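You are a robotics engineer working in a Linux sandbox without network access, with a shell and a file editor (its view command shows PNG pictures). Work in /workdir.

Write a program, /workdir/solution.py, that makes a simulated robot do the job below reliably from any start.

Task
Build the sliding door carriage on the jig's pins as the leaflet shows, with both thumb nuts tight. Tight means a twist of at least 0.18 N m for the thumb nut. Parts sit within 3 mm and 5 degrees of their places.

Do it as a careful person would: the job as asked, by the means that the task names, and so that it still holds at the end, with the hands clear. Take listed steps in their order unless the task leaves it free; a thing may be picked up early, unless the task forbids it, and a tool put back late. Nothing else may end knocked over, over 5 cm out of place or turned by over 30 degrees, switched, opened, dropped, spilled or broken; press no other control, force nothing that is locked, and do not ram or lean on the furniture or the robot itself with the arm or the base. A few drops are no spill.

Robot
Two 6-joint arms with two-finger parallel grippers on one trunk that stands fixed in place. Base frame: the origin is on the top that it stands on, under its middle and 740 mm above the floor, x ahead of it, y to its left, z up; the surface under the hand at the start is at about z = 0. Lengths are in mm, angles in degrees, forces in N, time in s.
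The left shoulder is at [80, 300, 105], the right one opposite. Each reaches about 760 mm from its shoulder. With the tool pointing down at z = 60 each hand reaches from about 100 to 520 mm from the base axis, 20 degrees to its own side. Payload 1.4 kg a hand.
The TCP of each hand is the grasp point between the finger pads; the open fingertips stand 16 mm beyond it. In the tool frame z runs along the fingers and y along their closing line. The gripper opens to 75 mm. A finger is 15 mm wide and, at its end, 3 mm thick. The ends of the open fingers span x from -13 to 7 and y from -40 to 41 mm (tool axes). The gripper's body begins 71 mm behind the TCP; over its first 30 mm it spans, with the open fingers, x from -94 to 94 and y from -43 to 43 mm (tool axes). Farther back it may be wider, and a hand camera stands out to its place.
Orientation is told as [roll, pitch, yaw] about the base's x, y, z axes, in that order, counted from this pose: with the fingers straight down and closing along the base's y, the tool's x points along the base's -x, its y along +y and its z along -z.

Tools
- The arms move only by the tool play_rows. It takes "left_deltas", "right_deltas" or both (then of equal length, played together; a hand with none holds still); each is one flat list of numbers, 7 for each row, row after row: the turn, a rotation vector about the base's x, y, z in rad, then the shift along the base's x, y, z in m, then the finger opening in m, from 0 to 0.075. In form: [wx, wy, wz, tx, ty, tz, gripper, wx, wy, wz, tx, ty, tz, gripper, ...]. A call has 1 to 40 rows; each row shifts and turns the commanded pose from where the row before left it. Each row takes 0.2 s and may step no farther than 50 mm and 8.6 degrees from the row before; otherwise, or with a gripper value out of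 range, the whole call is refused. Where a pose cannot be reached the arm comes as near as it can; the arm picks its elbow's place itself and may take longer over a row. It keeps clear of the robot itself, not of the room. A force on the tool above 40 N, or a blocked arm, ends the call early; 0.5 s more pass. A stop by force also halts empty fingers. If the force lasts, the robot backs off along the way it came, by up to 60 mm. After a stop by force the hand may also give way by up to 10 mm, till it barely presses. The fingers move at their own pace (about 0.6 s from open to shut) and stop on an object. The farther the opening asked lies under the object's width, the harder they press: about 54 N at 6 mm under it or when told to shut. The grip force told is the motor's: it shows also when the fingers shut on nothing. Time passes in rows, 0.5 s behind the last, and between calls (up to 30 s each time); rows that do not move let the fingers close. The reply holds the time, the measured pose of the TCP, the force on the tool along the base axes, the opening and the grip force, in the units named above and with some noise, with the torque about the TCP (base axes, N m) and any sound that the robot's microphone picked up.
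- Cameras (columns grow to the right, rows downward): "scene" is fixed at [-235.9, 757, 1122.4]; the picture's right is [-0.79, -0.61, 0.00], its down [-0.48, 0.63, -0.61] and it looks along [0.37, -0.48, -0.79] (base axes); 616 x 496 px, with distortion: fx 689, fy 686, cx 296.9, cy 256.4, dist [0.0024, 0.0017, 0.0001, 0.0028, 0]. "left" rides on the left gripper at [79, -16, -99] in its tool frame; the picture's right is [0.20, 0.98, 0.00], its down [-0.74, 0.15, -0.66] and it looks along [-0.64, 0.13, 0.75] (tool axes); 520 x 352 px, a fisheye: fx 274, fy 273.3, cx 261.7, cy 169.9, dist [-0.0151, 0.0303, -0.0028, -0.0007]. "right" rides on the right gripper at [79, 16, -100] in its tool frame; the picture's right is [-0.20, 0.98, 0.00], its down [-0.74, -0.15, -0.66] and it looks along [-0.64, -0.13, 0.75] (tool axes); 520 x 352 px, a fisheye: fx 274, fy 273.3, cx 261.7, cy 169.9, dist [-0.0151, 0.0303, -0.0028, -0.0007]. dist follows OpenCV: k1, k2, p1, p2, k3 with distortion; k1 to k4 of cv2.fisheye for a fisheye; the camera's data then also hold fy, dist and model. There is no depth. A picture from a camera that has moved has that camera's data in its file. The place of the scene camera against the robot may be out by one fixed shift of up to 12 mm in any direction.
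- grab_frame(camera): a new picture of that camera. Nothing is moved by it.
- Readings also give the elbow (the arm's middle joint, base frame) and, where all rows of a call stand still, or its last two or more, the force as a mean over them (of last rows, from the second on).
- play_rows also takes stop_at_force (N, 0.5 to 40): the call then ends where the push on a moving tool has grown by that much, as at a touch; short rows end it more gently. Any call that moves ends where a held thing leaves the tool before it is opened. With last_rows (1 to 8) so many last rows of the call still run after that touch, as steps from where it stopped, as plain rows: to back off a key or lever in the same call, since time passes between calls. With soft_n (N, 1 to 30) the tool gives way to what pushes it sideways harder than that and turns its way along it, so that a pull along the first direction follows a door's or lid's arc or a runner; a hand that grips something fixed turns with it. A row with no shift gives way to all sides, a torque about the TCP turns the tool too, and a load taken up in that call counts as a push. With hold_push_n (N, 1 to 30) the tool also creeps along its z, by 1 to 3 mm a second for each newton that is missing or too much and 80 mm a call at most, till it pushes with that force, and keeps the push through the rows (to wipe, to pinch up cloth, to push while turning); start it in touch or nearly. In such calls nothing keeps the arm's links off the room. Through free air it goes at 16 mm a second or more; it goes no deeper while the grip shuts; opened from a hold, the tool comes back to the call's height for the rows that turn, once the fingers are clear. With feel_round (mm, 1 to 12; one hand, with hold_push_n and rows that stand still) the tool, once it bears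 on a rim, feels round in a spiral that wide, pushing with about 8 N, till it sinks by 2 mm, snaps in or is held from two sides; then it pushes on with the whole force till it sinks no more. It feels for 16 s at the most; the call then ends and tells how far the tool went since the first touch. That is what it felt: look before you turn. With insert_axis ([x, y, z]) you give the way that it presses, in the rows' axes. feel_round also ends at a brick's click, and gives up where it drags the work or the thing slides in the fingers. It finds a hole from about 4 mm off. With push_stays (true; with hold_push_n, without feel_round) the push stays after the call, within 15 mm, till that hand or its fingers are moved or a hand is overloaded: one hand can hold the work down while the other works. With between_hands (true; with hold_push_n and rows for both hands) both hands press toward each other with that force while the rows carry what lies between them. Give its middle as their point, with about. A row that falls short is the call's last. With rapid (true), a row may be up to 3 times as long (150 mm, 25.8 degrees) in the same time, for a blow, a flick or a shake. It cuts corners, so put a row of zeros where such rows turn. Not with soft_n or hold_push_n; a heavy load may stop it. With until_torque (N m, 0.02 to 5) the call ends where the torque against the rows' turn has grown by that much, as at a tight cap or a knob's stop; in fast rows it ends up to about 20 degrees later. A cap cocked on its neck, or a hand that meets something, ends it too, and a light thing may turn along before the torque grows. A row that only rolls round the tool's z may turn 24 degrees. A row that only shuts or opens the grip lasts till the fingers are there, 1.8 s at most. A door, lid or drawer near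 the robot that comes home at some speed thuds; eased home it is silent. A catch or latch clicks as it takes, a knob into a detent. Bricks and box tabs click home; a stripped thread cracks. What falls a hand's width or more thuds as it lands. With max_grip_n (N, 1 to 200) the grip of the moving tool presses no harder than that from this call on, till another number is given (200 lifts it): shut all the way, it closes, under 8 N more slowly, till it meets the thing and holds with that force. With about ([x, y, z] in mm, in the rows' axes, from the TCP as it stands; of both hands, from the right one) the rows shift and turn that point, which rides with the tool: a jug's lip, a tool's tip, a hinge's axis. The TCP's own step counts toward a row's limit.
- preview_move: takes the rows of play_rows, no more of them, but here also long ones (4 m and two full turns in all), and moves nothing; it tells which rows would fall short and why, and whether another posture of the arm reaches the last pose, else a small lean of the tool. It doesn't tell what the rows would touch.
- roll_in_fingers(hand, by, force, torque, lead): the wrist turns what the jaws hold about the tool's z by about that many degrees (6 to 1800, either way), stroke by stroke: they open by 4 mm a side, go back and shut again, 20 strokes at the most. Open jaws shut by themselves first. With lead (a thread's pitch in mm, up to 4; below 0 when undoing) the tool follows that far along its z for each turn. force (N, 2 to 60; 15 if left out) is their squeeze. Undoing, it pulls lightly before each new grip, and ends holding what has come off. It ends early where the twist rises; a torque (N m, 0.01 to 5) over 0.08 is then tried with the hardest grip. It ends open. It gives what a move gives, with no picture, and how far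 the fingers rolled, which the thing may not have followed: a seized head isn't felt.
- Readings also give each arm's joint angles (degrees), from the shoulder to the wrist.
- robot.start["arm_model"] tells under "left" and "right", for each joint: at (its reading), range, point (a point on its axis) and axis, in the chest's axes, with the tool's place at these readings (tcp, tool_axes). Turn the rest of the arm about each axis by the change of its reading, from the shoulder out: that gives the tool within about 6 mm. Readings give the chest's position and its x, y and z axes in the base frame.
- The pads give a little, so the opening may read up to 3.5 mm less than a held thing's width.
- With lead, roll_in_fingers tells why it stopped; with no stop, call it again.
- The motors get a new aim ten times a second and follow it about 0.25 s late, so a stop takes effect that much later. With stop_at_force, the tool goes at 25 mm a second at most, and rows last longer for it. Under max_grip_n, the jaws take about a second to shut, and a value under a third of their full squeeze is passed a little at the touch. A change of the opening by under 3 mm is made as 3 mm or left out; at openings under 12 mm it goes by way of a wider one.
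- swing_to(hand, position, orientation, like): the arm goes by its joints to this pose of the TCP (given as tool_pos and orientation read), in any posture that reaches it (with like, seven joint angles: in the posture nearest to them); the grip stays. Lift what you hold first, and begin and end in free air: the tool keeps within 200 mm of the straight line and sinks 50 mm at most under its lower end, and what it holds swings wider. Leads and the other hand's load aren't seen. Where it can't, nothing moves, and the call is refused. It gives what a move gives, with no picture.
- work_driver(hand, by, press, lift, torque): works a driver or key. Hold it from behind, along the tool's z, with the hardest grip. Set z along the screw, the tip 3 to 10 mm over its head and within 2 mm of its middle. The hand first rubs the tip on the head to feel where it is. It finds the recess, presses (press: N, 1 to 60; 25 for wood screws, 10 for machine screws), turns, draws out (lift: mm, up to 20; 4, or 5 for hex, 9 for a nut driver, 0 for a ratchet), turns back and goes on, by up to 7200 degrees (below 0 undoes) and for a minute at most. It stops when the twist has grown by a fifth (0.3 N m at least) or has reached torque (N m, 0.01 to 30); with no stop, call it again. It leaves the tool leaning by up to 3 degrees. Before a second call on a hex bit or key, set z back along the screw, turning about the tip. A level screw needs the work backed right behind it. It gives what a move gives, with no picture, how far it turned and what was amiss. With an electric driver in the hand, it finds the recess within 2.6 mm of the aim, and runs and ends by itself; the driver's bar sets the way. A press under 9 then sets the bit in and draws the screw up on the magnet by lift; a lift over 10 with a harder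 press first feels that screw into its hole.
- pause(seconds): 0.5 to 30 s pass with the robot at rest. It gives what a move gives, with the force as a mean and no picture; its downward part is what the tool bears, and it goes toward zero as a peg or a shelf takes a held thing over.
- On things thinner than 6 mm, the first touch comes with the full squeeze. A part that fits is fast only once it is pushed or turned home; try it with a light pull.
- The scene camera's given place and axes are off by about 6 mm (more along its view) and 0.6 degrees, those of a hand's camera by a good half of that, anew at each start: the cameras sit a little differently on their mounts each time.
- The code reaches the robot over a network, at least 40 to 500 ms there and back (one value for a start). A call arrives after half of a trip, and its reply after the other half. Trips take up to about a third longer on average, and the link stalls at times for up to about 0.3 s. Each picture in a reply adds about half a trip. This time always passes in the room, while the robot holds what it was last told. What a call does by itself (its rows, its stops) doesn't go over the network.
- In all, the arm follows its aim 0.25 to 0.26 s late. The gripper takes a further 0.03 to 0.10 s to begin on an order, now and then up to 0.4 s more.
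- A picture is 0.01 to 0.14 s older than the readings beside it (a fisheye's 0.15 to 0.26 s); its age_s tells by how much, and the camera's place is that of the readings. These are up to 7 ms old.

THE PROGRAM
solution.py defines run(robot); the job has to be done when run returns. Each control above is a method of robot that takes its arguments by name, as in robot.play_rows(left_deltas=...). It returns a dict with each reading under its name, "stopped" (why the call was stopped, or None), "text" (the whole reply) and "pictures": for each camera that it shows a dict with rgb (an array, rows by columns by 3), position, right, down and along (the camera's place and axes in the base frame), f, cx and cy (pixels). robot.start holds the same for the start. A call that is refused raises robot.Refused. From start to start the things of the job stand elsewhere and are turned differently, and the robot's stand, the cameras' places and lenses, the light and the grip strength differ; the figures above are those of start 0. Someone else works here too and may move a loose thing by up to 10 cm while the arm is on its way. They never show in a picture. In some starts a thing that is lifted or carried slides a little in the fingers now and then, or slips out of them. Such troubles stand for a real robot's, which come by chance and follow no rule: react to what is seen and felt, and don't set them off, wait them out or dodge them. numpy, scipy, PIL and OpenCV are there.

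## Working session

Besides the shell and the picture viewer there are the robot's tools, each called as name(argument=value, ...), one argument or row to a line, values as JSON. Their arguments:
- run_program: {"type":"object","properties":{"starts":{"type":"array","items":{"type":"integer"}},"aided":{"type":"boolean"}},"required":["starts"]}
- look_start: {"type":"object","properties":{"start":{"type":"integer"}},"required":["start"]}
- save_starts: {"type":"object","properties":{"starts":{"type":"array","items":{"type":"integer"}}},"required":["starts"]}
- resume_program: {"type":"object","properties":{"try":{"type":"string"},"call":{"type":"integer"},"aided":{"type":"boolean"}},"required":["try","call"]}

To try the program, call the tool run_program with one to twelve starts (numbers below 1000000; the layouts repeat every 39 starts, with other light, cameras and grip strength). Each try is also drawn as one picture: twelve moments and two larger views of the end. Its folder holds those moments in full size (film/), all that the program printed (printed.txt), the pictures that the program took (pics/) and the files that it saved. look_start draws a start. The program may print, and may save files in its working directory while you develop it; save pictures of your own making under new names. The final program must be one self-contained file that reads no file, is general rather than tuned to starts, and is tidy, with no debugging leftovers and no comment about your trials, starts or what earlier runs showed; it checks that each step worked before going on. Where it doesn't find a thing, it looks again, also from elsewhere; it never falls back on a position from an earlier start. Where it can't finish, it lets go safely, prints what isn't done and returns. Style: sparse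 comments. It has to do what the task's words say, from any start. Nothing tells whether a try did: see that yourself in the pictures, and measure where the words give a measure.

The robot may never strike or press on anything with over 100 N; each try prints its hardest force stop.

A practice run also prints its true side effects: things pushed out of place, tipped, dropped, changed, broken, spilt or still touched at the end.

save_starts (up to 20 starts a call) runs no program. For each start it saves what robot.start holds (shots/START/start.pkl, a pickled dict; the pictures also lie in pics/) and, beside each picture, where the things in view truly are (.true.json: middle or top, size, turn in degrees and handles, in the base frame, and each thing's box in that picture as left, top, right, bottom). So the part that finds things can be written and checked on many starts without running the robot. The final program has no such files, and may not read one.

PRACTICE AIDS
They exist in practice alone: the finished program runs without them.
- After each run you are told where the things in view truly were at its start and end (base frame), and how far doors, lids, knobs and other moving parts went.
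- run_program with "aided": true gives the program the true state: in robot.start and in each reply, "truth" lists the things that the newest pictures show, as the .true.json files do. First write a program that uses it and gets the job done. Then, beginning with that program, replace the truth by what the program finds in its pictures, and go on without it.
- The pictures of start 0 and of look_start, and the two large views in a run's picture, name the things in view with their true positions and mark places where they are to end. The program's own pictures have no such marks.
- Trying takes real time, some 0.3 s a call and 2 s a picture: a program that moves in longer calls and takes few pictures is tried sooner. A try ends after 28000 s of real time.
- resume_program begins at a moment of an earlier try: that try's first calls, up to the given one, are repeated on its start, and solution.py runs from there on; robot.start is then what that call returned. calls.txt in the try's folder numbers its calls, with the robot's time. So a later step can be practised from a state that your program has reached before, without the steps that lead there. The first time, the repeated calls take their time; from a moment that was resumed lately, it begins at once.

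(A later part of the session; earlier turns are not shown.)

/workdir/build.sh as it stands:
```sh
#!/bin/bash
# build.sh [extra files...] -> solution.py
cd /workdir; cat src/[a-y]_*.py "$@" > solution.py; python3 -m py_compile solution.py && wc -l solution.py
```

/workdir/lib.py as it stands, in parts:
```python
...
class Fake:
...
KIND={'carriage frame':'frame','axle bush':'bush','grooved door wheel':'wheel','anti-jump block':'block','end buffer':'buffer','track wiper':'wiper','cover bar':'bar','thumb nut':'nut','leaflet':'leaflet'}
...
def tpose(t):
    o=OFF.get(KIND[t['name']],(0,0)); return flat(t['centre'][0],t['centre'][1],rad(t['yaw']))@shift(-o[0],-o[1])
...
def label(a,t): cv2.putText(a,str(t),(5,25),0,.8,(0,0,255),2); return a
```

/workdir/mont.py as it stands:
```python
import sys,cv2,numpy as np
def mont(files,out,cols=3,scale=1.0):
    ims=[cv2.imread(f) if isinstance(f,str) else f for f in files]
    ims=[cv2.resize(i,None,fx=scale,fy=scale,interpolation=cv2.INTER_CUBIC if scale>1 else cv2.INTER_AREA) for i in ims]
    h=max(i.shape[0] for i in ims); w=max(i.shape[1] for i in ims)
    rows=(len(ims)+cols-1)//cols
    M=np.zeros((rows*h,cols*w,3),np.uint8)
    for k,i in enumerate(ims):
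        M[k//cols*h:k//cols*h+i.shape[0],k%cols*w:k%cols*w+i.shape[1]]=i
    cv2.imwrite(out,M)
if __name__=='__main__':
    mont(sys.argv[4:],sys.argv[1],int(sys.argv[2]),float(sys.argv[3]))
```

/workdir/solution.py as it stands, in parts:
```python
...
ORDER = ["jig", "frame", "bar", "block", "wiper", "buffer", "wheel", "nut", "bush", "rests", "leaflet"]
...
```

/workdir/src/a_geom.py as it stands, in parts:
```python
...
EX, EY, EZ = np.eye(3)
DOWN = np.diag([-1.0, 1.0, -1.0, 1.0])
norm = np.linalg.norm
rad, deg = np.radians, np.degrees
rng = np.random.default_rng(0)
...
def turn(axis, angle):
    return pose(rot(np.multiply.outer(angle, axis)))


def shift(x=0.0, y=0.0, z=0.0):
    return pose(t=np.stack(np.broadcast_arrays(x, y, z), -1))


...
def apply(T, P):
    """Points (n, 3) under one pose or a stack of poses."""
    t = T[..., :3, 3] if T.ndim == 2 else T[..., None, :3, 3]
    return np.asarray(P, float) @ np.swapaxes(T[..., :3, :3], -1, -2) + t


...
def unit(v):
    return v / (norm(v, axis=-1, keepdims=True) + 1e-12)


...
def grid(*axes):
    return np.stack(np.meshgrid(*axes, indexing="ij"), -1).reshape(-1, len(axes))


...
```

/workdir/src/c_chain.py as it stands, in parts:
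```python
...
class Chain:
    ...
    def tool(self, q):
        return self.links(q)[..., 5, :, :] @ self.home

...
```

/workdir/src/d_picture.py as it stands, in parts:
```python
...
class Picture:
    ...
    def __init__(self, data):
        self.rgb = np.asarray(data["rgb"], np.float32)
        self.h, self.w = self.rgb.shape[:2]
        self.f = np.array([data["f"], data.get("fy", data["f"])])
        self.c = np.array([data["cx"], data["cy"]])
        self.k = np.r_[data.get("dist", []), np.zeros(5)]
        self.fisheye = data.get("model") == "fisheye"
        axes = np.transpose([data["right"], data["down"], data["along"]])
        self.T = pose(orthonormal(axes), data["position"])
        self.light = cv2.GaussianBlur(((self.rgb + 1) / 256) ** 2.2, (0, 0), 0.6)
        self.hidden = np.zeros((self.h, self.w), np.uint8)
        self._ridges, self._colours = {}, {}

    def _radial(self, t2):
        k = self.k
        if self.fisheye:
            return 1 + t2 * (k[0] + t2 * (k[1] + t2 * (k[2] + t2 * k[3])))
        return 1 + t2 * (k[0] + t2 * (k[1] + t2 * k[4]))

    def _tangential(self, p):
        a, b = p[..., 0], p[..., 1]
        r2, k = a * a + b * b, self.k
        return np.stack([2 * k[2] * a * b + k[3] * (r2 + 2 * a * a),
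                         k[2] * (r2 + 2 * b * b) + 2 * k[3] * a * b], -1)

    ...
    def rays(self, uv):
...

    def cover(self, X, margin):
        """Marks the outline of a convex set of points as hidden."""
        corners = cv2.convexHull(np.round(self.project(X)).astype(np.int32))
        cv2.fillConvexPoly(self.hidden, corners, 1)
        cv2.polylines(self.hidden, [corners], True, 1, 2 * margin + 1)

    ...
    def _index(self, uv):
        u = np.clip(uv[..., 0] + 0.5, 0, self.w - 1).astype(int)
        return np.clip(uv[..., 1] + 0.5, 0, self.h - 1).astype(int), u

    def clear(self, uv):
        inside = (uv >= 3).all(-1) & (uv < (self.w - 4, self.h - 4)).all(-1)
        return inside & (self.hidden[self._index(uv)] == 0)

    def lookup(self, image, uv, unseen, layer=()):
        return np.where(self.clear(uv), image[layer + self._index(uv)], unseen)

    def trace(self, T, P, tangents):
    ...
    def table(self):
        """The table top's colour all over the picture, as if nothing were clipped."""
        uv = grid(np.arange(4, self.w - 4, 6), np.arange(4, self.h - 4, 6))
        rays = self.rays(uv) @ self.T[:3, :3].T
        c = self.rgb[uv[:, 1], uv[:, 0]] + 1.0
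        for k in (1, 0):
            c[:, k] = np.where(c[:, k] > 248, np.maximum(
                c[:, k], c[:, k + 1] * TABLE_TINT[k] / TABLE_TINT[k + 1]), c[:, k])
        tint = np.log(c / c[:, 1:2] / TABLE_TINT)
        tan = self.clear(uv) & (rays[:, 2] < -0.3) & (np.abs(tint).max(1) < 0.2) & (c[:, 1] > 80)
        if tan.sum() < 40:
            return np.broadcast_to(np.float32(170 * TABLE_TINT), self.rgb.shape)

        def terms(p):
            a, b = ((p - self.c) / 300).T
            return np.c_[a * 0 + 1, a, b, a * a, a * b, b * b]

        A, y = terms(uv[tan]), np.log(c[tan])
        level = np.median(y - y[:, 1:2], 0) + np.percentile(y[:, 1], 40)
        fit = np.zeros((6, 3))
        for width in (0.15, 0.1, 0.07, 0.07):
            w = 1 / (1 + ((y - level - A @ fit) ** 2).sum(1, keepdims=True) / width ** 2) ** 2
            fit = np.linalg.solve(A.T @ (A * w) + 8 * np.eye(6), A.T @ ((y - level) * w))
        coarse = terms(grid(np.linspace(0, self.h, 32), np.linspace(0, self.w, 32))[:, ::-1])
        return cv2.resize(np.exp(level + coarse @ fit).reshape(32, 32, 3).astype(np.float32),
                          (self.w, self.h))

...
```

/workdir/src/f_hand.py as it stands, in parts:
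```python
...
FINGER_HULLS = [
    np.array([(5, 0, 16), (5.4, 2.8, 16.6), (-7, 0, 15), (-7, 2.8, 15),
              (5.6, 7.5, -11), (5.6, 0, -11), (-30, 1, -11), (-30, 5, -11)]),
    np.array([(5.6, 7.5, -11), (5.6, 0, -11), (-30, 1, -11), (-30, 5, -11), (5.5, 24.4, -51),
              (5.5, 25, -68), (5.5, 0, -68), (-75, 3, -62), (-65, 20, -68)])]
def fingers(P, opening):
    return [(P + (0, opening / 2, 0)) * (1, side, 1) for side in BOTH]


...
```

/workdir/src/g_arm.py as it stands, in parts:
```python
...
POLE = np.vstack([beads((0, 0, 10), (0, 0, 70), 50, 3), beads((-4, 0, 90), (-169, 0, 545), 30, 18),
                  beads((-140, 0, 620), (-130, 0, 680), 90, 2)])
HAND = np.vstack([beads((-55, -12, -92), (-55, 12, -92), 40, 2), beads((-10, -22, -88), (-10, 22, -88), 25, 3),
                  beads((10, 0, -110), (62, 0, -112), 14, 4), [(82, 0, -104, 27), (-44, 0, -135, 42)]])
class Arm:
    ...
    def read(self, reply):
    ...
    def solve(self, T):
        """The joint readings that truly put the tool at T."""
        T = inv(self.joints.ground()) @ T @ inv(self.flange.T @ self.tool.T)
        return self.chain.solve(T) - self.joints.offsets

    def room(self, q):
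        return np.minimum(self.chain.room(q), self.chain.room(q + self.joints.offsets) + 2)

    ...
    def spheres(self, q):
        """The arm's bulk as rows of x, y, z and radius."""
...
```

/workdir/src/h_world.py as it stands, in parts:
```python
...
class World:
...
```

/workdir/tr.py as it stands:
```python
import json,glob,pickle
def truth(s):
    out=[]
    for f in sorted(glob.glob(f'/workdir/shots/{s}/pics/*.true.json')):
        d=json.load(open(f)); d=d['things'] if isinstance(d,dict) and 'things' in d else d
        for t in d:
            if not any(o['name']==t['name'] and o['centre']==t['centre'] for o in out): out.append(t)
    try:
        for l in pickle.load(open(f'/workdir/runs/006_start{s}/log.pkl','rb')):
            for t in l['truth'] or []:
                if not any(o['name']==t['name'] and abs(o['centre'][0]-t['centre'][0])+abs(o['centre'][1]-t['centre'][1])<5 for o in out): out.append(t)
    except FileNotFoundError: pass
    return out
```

```bash
cd /workdir; python3 - <<'E'
s=open('src/d_picture.py').read()
s=s.replace("self.hidden = np.zeros((self.h, self.w), np.uint8)","self.hidden = np.pad(np.zeros((self.h - 6, self.w - 6), np.uint8), 3, constant_values=1)")
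s=s.replace('''        inside = (uv >= 3).all(-1) & (uv < (self.w - 4, self.h - 4)).all(-1)
        return inside & (self.hidden[self._index(uv)] == 0)
''','''        return self.hidden[self._index(uv)] == 0
''')
s=s.replace('''        return np.where(self.clear(uv), image[layer + self._index(uv)], unseen)
''','''        index = self._index(uv)
        return np.where(self.hidden[index], unseen, image[layer + index])
''')
a=s.index('    def _tangential'); b=s.index('    def cover')
s=s[:a]+'''    def _distort(self, a, b):
        r2, k = a * a + b * b, self.k
        scale = self._radial(r2) + 2 * (k[2] * b + k[3] * a)
        return a * scale + k[3] * r2, b * scale + k[2] * r2

    def project(self, X):
        """Pixels of points given in the camera's frame."""
        x, y, z = X[..., 0], X[..., 1], X[..., 2]
        if self.fisheye:
            r = np.sqrt(x * x + y * y) + 1e-9
            t = np.minimum(np.arctan2(r, z), 1.7)
            scale = t * self._radial(t * t) / r
            a, b = x * scale, y * scale
        else:
            a, b = self._distort(*(np.clip(v / np.maximum(z, 1e-3), -2, 2) for v in (x, y)))
        return np.stack([a * self.f[0] + self.c[0], b * self.f[1] + self.c[1]], -1)

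    def slopes(self, uv):
        """How steeply the rays through these pixels rise, roughly."""
        d = (uv - self.c) / self.f
        r = norm(d, axis=1, keepdims=True) + 1e-9
        return unit(np.c_[d, r / np.tan(r) if self.fisheye else r ** 0]) @ self.T[2, :3]

'''+s[b:]
s=s.replace("        rays = self.rays(uv) @ self.T[:3, :3].T\n","").replace("(rays[:, 2] < -0.3)","(self.slopes(uv) < -0.3)")
open('src/d_picture.py','w').write(s)
E
grep -n "rays(" src/*.py; export OMP_NUM_THREADS=1 OPENBLAS_NUM_THREADS=1; (timeout 550 python3 t11.py d1.pkl 0 1 2 7 9 12 & timeout 550 python3 t11.py d2.pkl 17 19 25 30 37 38; wait)
```

```text
src/a_geom.py:44:    return pose(t=np.stack(np.broadcast_arrays(x, y, z), -1))
17 14 1.6983603920255388
0 14 1.6929274967738561
19 14 1.4794399908610754
1 14 1.6414185932704382
25 11 1.6931308616291394
2 14 1.534928866795131
30 14 1.617500901222229
7 14 1.6371959447860718
37 14 1.4169455426079887
9 14 1.566006064414978
38 12 1.797547439734141
12 14 1.5953587463923864
```

```bash
cd /workdir; cat > t13.py <<'E'
from lib import *
R=pickle.load(open('d1.pkl','rb'))+pickle.load(open('d2.pkl','rb'))
ims=[]
for kind in ORDER[:9]:
    A=[r for r in R if r[2]==kind]; X=np.array([r[4:10] for r in A]); tp=(X[:,4]<(25 if kind!='jig' else 30)); good=tp&(X[:,5]<12)
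    sc=X[:,0]+X[:,1]
    print(kind,len(A),'tp',tp.sum(),'good',good.sum(),'TP sup',np.percentile(X[good,0],[10,25,50]),'col',np.percentile(X[good,1],[5,25,50]),'sum',np.percentile(sc[good],[10,25,50]))
    o=[i for i in np.argsort(-sc) if not good[i]][:8]
    print('   FP',' '.join('%.2f/%.2f/%.1f/%.0f/%.0f/%.0f'%tuple(X[i]) for i in o[:6]))
    ims+=[label(cv2.resize(A[i][11],(150,150)),'%s%d'%(kind[:3],A[i][0])) for i in o]+[np.zeros((150,150,3),np.uint8)]*(8-len(o))
    miss=[]
    for s in sorted({r[0] for r in R}):
        for t in truth(s):
            if KIND.get(t['name'])==kind:
                v=[r[4]+r[5] for r,g in zip(A,good) if g and r[0]==s and norm(r[10][:2,3]-tpose(t)[:2,3])<25]
                miss.append(max(v+[0]))
    print('   best per thing',np.sort(miss)[:7])
mont(ims,'v/a.png',8,1)
E
python3 t13.py
```

```text
jig 466 tp 90 good 87 TP sup [0.7  0.8  0.87] col [0.48 0.65 0.71] sum [1.38 1.44 1.55]
   FP 0.75/0.81/0.4/81/77/0 0.89/0.62/0.3/177/17/180 0.69/0.78/0.6/196/67/0 0.60/0.85/0.3/98/32/0 0.67/0.75/0.6/205/76/0 0.57/0.85/0.6/89/70/0
   best per thing []
frame 470 tp 66 good 65 TP sup [0.7  0.79 0.83] col [0.67 0.85 0.88] sum [1.5  1.63 1.73]
   FP 0.79/0.86/0.3/75/483/113 0.74/0.83/1.0/54/7/180 0.71/0.80/0.7/51/45/7 0.58/0.84/0.5/46/68/175 0.72/0.69/0.4/50/396/11 0.55/0.85/0.6/117/39/0
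   best per thing [1.71 1.77 1.78 1.79 1.79 1.8  1.81]
bar 470 tp 65 good 65 TP sup [0.74 0.81 0.92] col [0.7  0.91 0.93] sum [1.64 1.73 1.81]
   FP 0.85/0.87/0.2/66/369/35 0.88/0.83/0.1/65/396/35 0.85/0.85/0.3/78/507/40 0.87/0.77/0.1/63/469/70 0.81/0.83/0.4/48/502/41 0.79/0.84/0.2/88/384/89
   best per thing [1.76 1.83 1.86 1.87 1.89 1.89 1.9 ]
block 414 tp 149 good 97 TP sup [0.82 0.87 0.9 ] col [0.9  0.93 0.94] sum [1.74 1.8  1.83]
   FP 0.65/0.91/1.0/17/1/180 0.62/0.90/1.0/13/4/175 0.74/0.76/1.0/17/0/178 0.62/0.89/1.0/18/1/180 0.66/0.84/1.0/18/1/179 0.58/0.88/1.0/17/4/179
   best per thing [1.79 1.8  1.84 1.85 1.86 1.87 1.89]
wiper 423 tp 68 good 61 TP sup [0.63 0.73 0.82] col [0.41 0.64 0.77] sum [1.15 1.35 1.59]
   FP 0.44/0.69/0.6/24/26/4 0.43/0.69/1.0/20/10/16 0.52/0.50/1.0/21/25/11 0.41/0.57/0.2/26/26/5 0.39/0.57/0.4/18/14/111 0.55/0.41/1.0/13/25/17
   best per thing [0.   1.31 1.53 1.59 1.6  1.65 1.72]
buffer 398 tp 87 good 64 TP sup [0.78 0.85 0.89] col [0.59 0.64 0.69] sum [1.42 1.5  1.57]
   FP 0.73/0.86/0.7/26/3/179 0.83/0.73/0.8/26/2/180 0.72/0.78/0.7/19/3/179 0.60/0.82/1.0/12/395/36 0.65/0.75/0.6/14/2/173 0.53/0.86/1.0/12/350/36
   best per thing [1.54 1.64 1.66 1.66 1.66 1.7  1.7 ]
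wheel 464 tp 120 good 120 TP sup [0.72 0.77 0.81] col [0.87 0.91 0.93] sum [1.63 1.69 1.74]
   FP 0.56/0.89/0.5/15/198/0 0.54/0.91/0.5/15/145/0 0.55/0.89/0.8/10/298/0 0.47/0.91/1.0/8/417/0 0.49/0.88/0.7/11/182/0 0.43/0.92/1.0/12/832/0
   best per thing [1.72 1.73 1.73 1.74 1.75 1.75 1.77]
nut 482 tp 139 good 139 TP sup [0.44 0.59 0.65] col [0.66 0.75 0.8 ] sum [1.24 1.33 1.43]
   FP 0.57/0.88/1.0/8/186/0 0.54/0.82/1.0/10/298/0 0.44/0.91/1.0/8/730/0 0.41/0.94/1.0/12/554/0 0.43/0.91/1.0/9/185/0 0.42/0.91/1.0/8/667/0
   best per thing [1.31 1.42 1.44 1.44 1.46 1.49 1.51]
bush 428 tp 121 good 121 TP sup [0.34 0.49 0.59] col [0.36 0.58 0.72] sum [0.82 1.09 1.29]
   FP 0.35/0.52/1.0/6/31/0 0.25/0.58/0.6/6/33/0 0.23/0.59/1.0/5/589/0 0.29/0.51/1.0/7/26/0 0.38/0.36/0.7/14/150/0 0.38/0.34/0.2/7/31/0
   best per thing [0.   1.06 1.09 1.33 1.39 1.4  1.43]
```

View /workdir/v/a.png

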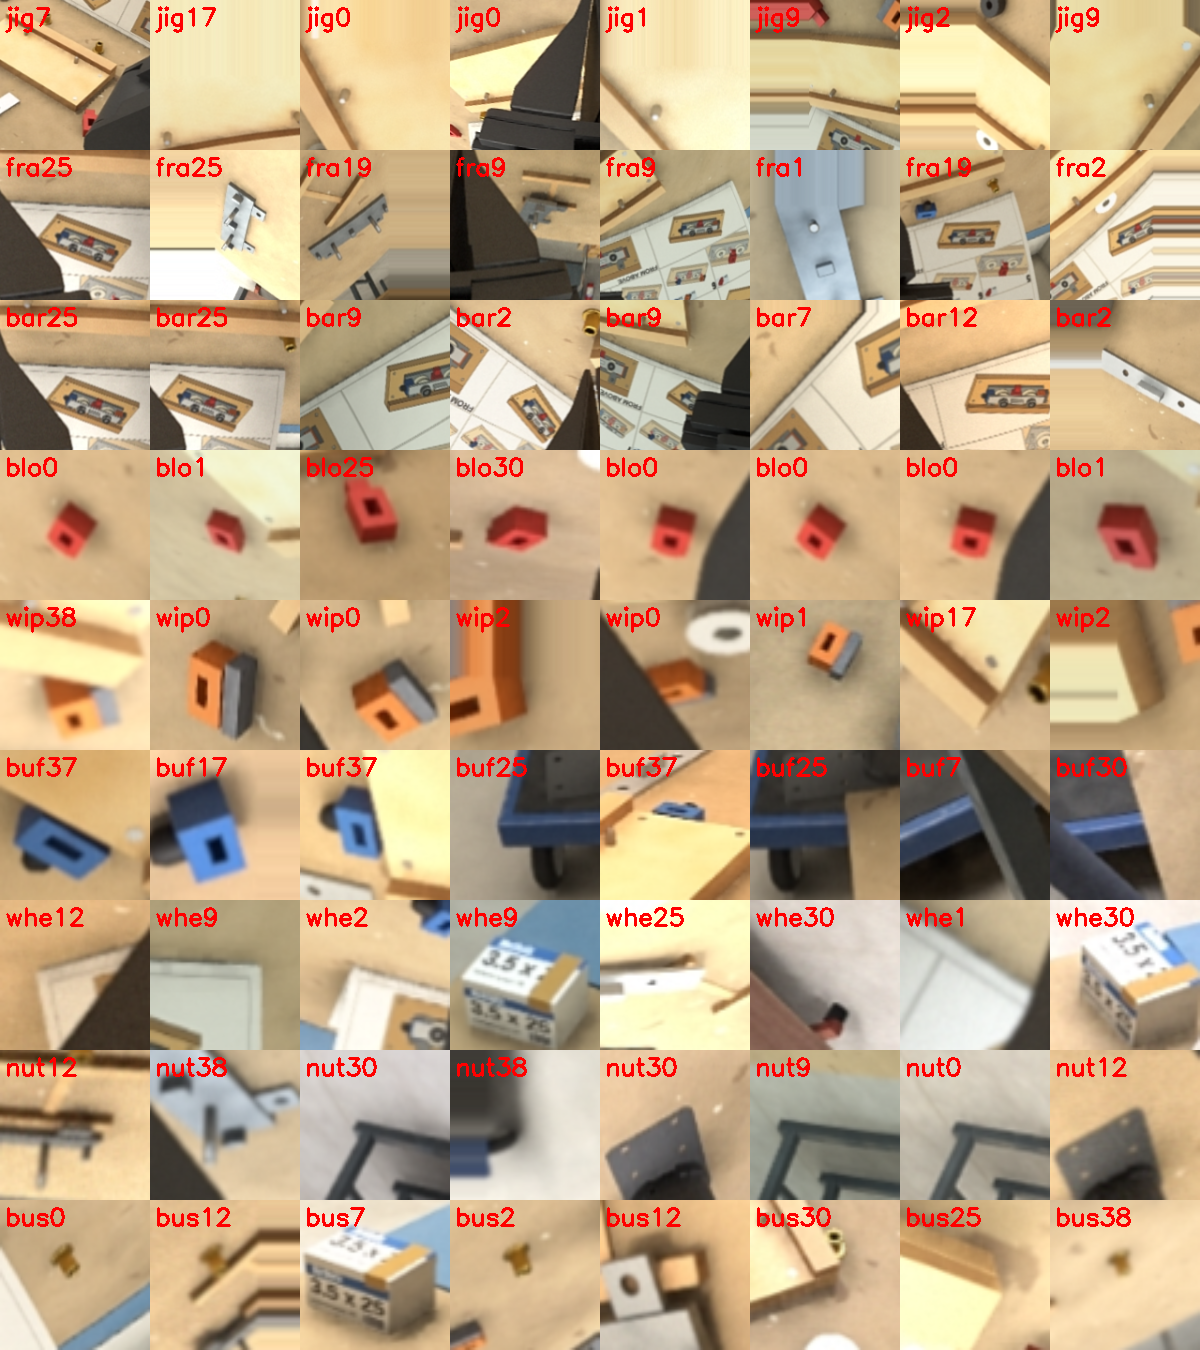

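```bash
cd /workdir; cat > exp/e2.py <<'E'
import pickle
def run(robot):
    w=World(robot); a=w.arms[0]; c=a.chain; log=[]
    for k in range(3000):
        if k%3: T=shift(*c.base)@turn(EZ,rng.uniform(-1,1))@shift(rng.uniform(80,230),0,rng.uniform(15,150) if k%2 else 20)@turn(EY,-rad(rng.uniform(-45,20)))@turn(EZ,rad(rng.uniform(-115,115)))@DOWN
        else:
            p=np.array([rng.uniform(-200,200),rng.uniform(-160,160),rng.uniform(15,150)]); d=p-c.base
            T=shift(*p)@turn(EZ,np.arctan2(d[1],d[0]))@turn(EY,-rad(rng.uniform(-20,30)))@turn(EZ,rad(rng.uniform(-115,115)))@DOWN
        q=c.solve(T)
        if c.room(q)<2: continue
        op=rng.choice([20,50,75])
        path=c.tool(np.linspace(a.joints.read,q,5))
        rows=np.c_[Rotation.from_matrix(path[1:,:3,:3]@np.swapaxes(path[:-1,:3,:3],1,2)).as_rotvec(),np.diff(path[:,:3,3],axis=0)/1000,np.full(4,op/1000)]
        try: r=robot.preview_move(left_deltas=rows.ravel().tolist())['text']
        except robot.Refused as e: r='refused '+str(e)
        log.append((k%3>0,T,q,op,r))
        if len(log)>=450: break
    pickle.dump(log,open('log.pkl','wb'))
E
./build.sh exp/e2.py
```

```text
1083 solution.py
```

run_program(
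  starts=[1],
  aided=true,
)

```text
start 1: the program ran to its end; ended at 195 s after 450 calls; force stops 0; side effects: none; picture: runs/008_start1/film.png
truly, at the start (base frame, mm): carriage frame middle [228.0, 293.0, 28.0], turned 25.0 degrees; axle bush middle [335.0, 112.0, 10.0], turned 178.0 degrees; grooved door wheel middle [476.0, 81.0, 8.0], turned 9.0 degrees; axle bush middle [571.0, -430.0, 10.0], turned -130.0 degrees; grooved door wheel middle [248.0, -537.0, 8.0], turned 142.0 degrees; anti-jump block middle [438.0, -290.0, 9.0], turned 51.0 degrees; end buffer middle [341.0, -441.0, 9.0], turned -95.0 degrees; track wiper middle [128.0, -5.0, 9.0], turned 13.0 degrees; cover bar middle [211.0, -135.0, 9.0], turned 139.0 degrees; thumb nut middle [526.0, 322.0, 8.0], turned -27.0 degrees; thumb nut middle [366.0, -492.0, 8.0], turned 74.0 degrees; taped screw carton middle [750.0, 460.0, 30.0], turned -84.0 degrees; leaflet middle [648.0, -69.0, 133.0], turned -84.0 degrees
truly, at the end (base frame, mm): carriage frame middle [228.0, 293.0, 28.0], turned 25.0 degrees; axle bush middle [335.0, 112.0, 10.0], turned 178.0 degrees; grooved door wheel middle [476.0, 81.0, 8.0], turned 9.0 degrees; axle bush middle [571.0, -430.0, 10.0], turned -130.0 degrees; grooved door wheel middle [248.0, -537.0, 8.0], turned 142.0 degrees; anti-jump block middle [438.0, -290.0, 9.0], turned 51.0 degrees; end buffer middle [341.0, -441.0, 9.0], turned -95.0 degrees; track wiper middle [128.0, -5.0, 9.0], turned 13.0 degrees; cover bar middle [211.0, -135.0, 9.0], turned 139.0 degrees; thumb nut middle [526.0, 322.0, 8.0], turned -27.0 degrees; thumb nut middle [366.0, -492.0, 8.0], turned 74.0 degrees; taped screw carton middle [750.0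, 460.0, 30.0], turned -84.0 degrees; leaflet middle [648.0, -69.0, 133.0], turned -84.0 degrees
```

```bash
cd /workdir; cat > t14.py <<'E'
from lib import *
import re,collections
from scipy.spatial.distance import cdist
L=pickle.load(open('runs/008_start1/log.pkl','rb')); w=World(Fake(1)); a=w.arms[0]
print(collections.Counter(re.sub(r'[-\d.]+','#',l[4])[:90] for l in L).most_common(8))
rows=[]
for own,T,q,op,r in L:
    S=a.spheres(q); H=S[-len(HAND):]; F=apply(T,np.vstack(fingers(np.vstack(FINGER_HULLS),op)))
    B=np.vstack([H,np.c_[F,np.zeros(len(F))]])
    def gap(A,C): return (cdist(A[:,:3],C[:,:3])-A[:,3:]-C[:,3]).min()
    col=np.hypot(*(B[:,:2]-a.chain.base[:2]).T)-B[:,3]
    rows.append((own,'every' in r,gap(B,S[:3]),gap(B,S[3:10]),gap(np.vstack([S[10:],B]),POLE[:3]),gap(np.vstack([S[10:],B]),POLE[3:]),gap(S[19:-len(HAND)],S[:10]),norm(T[:2,3]-a.chain.base[:2]),T[2,3]))
R=np.array(rows,float)
import matplotlib; matplotlib.use('Agg'); import matplotlib.pyplot as P
f,ax=P.subplots(1,3,figsize=(15,5))
for x,(m,i,j) in zip(ax,[(R[:,0]==1,2,3),(R[:,0]==0,4,5),((R[:,0]==1)&(R[:,8]==20),7,2)]): x.scatter(R[m,i],R[m,j],c=np.where(R[m,1]>0,'g','r'),s=10); x.grid()
P.tight_layout(); P.savefig('v/a.png',dpi=80)
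E
python3 t14.py
```

```text
[('every row is in reach', 291), ("left hand would fall short: row # (row #: the arm would meet the robot's body; short by # ", 124), ("left hand would fall short: row #, # (row #: the arm would meet the robot's body; short by", 35)]Traceback (most recent call last):
  File "/workdir/t14.py", line 14, in <module>
    import matplotlib; matplotlib.use('Agg'); import matplotlib.pyplot as P
    ^^^^^^^^^^^^^^^^^
ModuleNotFoundError: No module named 'matplotlib'
```

```bash
cd /workdir; sed -i '/^import matplotlib/,$d' t14.py; cat >> t14.py <<'E'
def hist(m,v):
    b=np.arange(-40,50,6); print(b[:-1]); print(np.histogram(np.clip(v[m&(R[:,1]>0)],-39,43),b)[0],'ok'); print(np.histogram(np.clip(v[m&(R[:,1]==0)],-39,43),b)[0],'short')
own=R[:,0]==1
hist(own&(R[:,3]>15),R[:,2]); hist(own&(R[:,2]>15),R[:,3]); hist(own,R[:,2:4].min(1)); hist(~own&(R[:,5]>20),R[:,4]); hist(~own&(R[:,4]>20),R[:,5]); hist(~own,R[:,2:6].min(1))
m=own&(R[:,8]==20)&(R[:,1]>0)&(R[:,7]<135)
for i in np.where(m)[0]: print(R[i,7].round(),deg(L[i][2]).round(),L[i][3],R[i,2:4].round())
E
python3 t14.py
```

```text
[('every row is in reach', 291), ("left hand would fall short: row # (row #: the arm would meet the robot's body; short by # ", 124), ("left hand would fall short: row #, # (row #: the arm would meet the robot's body; short by", 35)]
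[-40 -34 -28 -22 -16 -10  -4   2   8  14  20  26  32  38]
[  0   0   0   0   0   0   0   0  10  10  16   9   5 144] ok
[0 0 0 0 0 0 0 2 2 0 1 1 0 1] short
[-40 -34 -28 -22 -16 -10  -4   2   8  14  20  26  32  38]
[  0   0   0   1   1   1   4   1   1   6   2  19  10 147] ok
[0 0 0 0 0 0 0 0 0 0 0 0 1 2] short
[-40 -34 -28 -22 -16 -10  -4   2   8  14  20  26  32  38]
[  0   4   2   3   3   6  14   6  11  14  16  12   7 136] ok
[21 10  7  7  8  7  7  3  2  0  1  1  0  1] short
[-40 -34 -28 -22 -16 -10  -4   2   8  14  20  26  32  38]
[ 0  0  0  0  0  0  0  0  1  3  3  2  3 42] ok
[ 0  0  0  0  0  0  0  0  1  1  1  0  0 15] short
[-40 -34 -28 -22 -16 -10  -4   2   8  14  20  26  32  38]
[ 0  0  0  0  0  1  0  1  1  0  1  1  1 47] ok
[13  3  2  2  3  1  1  2  3  1  1  3  4  8] short
[-40 -34 -28 -22 -16 -10  -4   2   8  14  20  26  32  38]
[ 0  0  0  0  0  1  0  1  4  3  5  2  4 37] ok
[28  7  4  4  8  7  2  3  5  2  2  3  4  5] short
99.0 [ 44. -26. 149.  58.  90.  24.] 20 [-27. -17.]
109.0 [-26. -15. 144.  59.  91.  18.] 20 [-29. -19.]
134.0 [ 30.   3. 132.  62.  91.   8.] 50 [-1. -4.]
122.0 [ 20.   4. 133.  64.  91.  14.] 50 [ 1. -3.]
114.0 [ 25. -12. 143.  65.  94.  67.] 75 [-3.  7.]
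121.0 [ -1.  -5. 138.  66.  86. -63.] 20 [34. 44.]
110.0 [-28.  10. 132.  80.  97. 104.] 50 [24. 41.]
116.0 [-44.   9. 132.  67.  88. -24.] 20 [17. 13.]
107.0 [-45.  -7. 140.  61.  91.  15.] 75 [-24. -20.]
124.0 [ 27. -21. 146.  56.  90.  36.] 20 [ 2. 12.]
101.0 [-34.  19. 129.  71.  89.  -8.] 50 [16. -4.]
95.0 [-19. -17. 145.  60.  91.  20.] 75 [-29. -20.]
128.0 [ 36.  -6. 138.  67.  95.  79.] 75 [16. 26.]
119.0 [ -0.  10. 131.  79.  97. 100.] 50 [33. 50.]
125.0 [-55.  15. 127.  79.  97.  86.] 75 [27. 48.]
105.0 [ -4.   9. 133.  67.  92.  22.] 75 [10.  4.]
134.0 [ -2. -38. 153.  48.  87.  23.] 20 [-28. -18.]
105.0 [ 15.   2. 137.  65.  87. -32.] 75 [13. 15.]
130.0 [ 21.  15. 127.  81.  97. 100.] 50 [43. 60.]
85.0 [  2. -13. 145.  63.  92.  26.] 50 [-17. -11.]
120.0 [ -8.   5. 133.  74.  84. -84.] 75 [23. 34.]
98.0 [ 13.  19. 130.  71.  89.  -6.] 20 [13. -7.]
124.0 [-19.  -6. 139.  65.  86. -62.] 75 [ 9. 19.]
102.0 [ 16.  -3. 139.  72.  97.  85.] 75 [ 3. 13.]
92.0 [ -2.   1. 139.  65.  92.  17.] 50 [-14. -18.]
133.0 [-31.  -8. 139.  58.  91.  22.] 50 [-7.  3.]
125.0 [-31. -20. 146.  59.  91.  58.] 50 [ 8. 18.]
131.0 [ 46. -19. 145.  62.  88. -83.] 50 [20. 30.]
123.0 [-28. -16. 144.  64.  87. -77.] 20 [21. 31.]
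```

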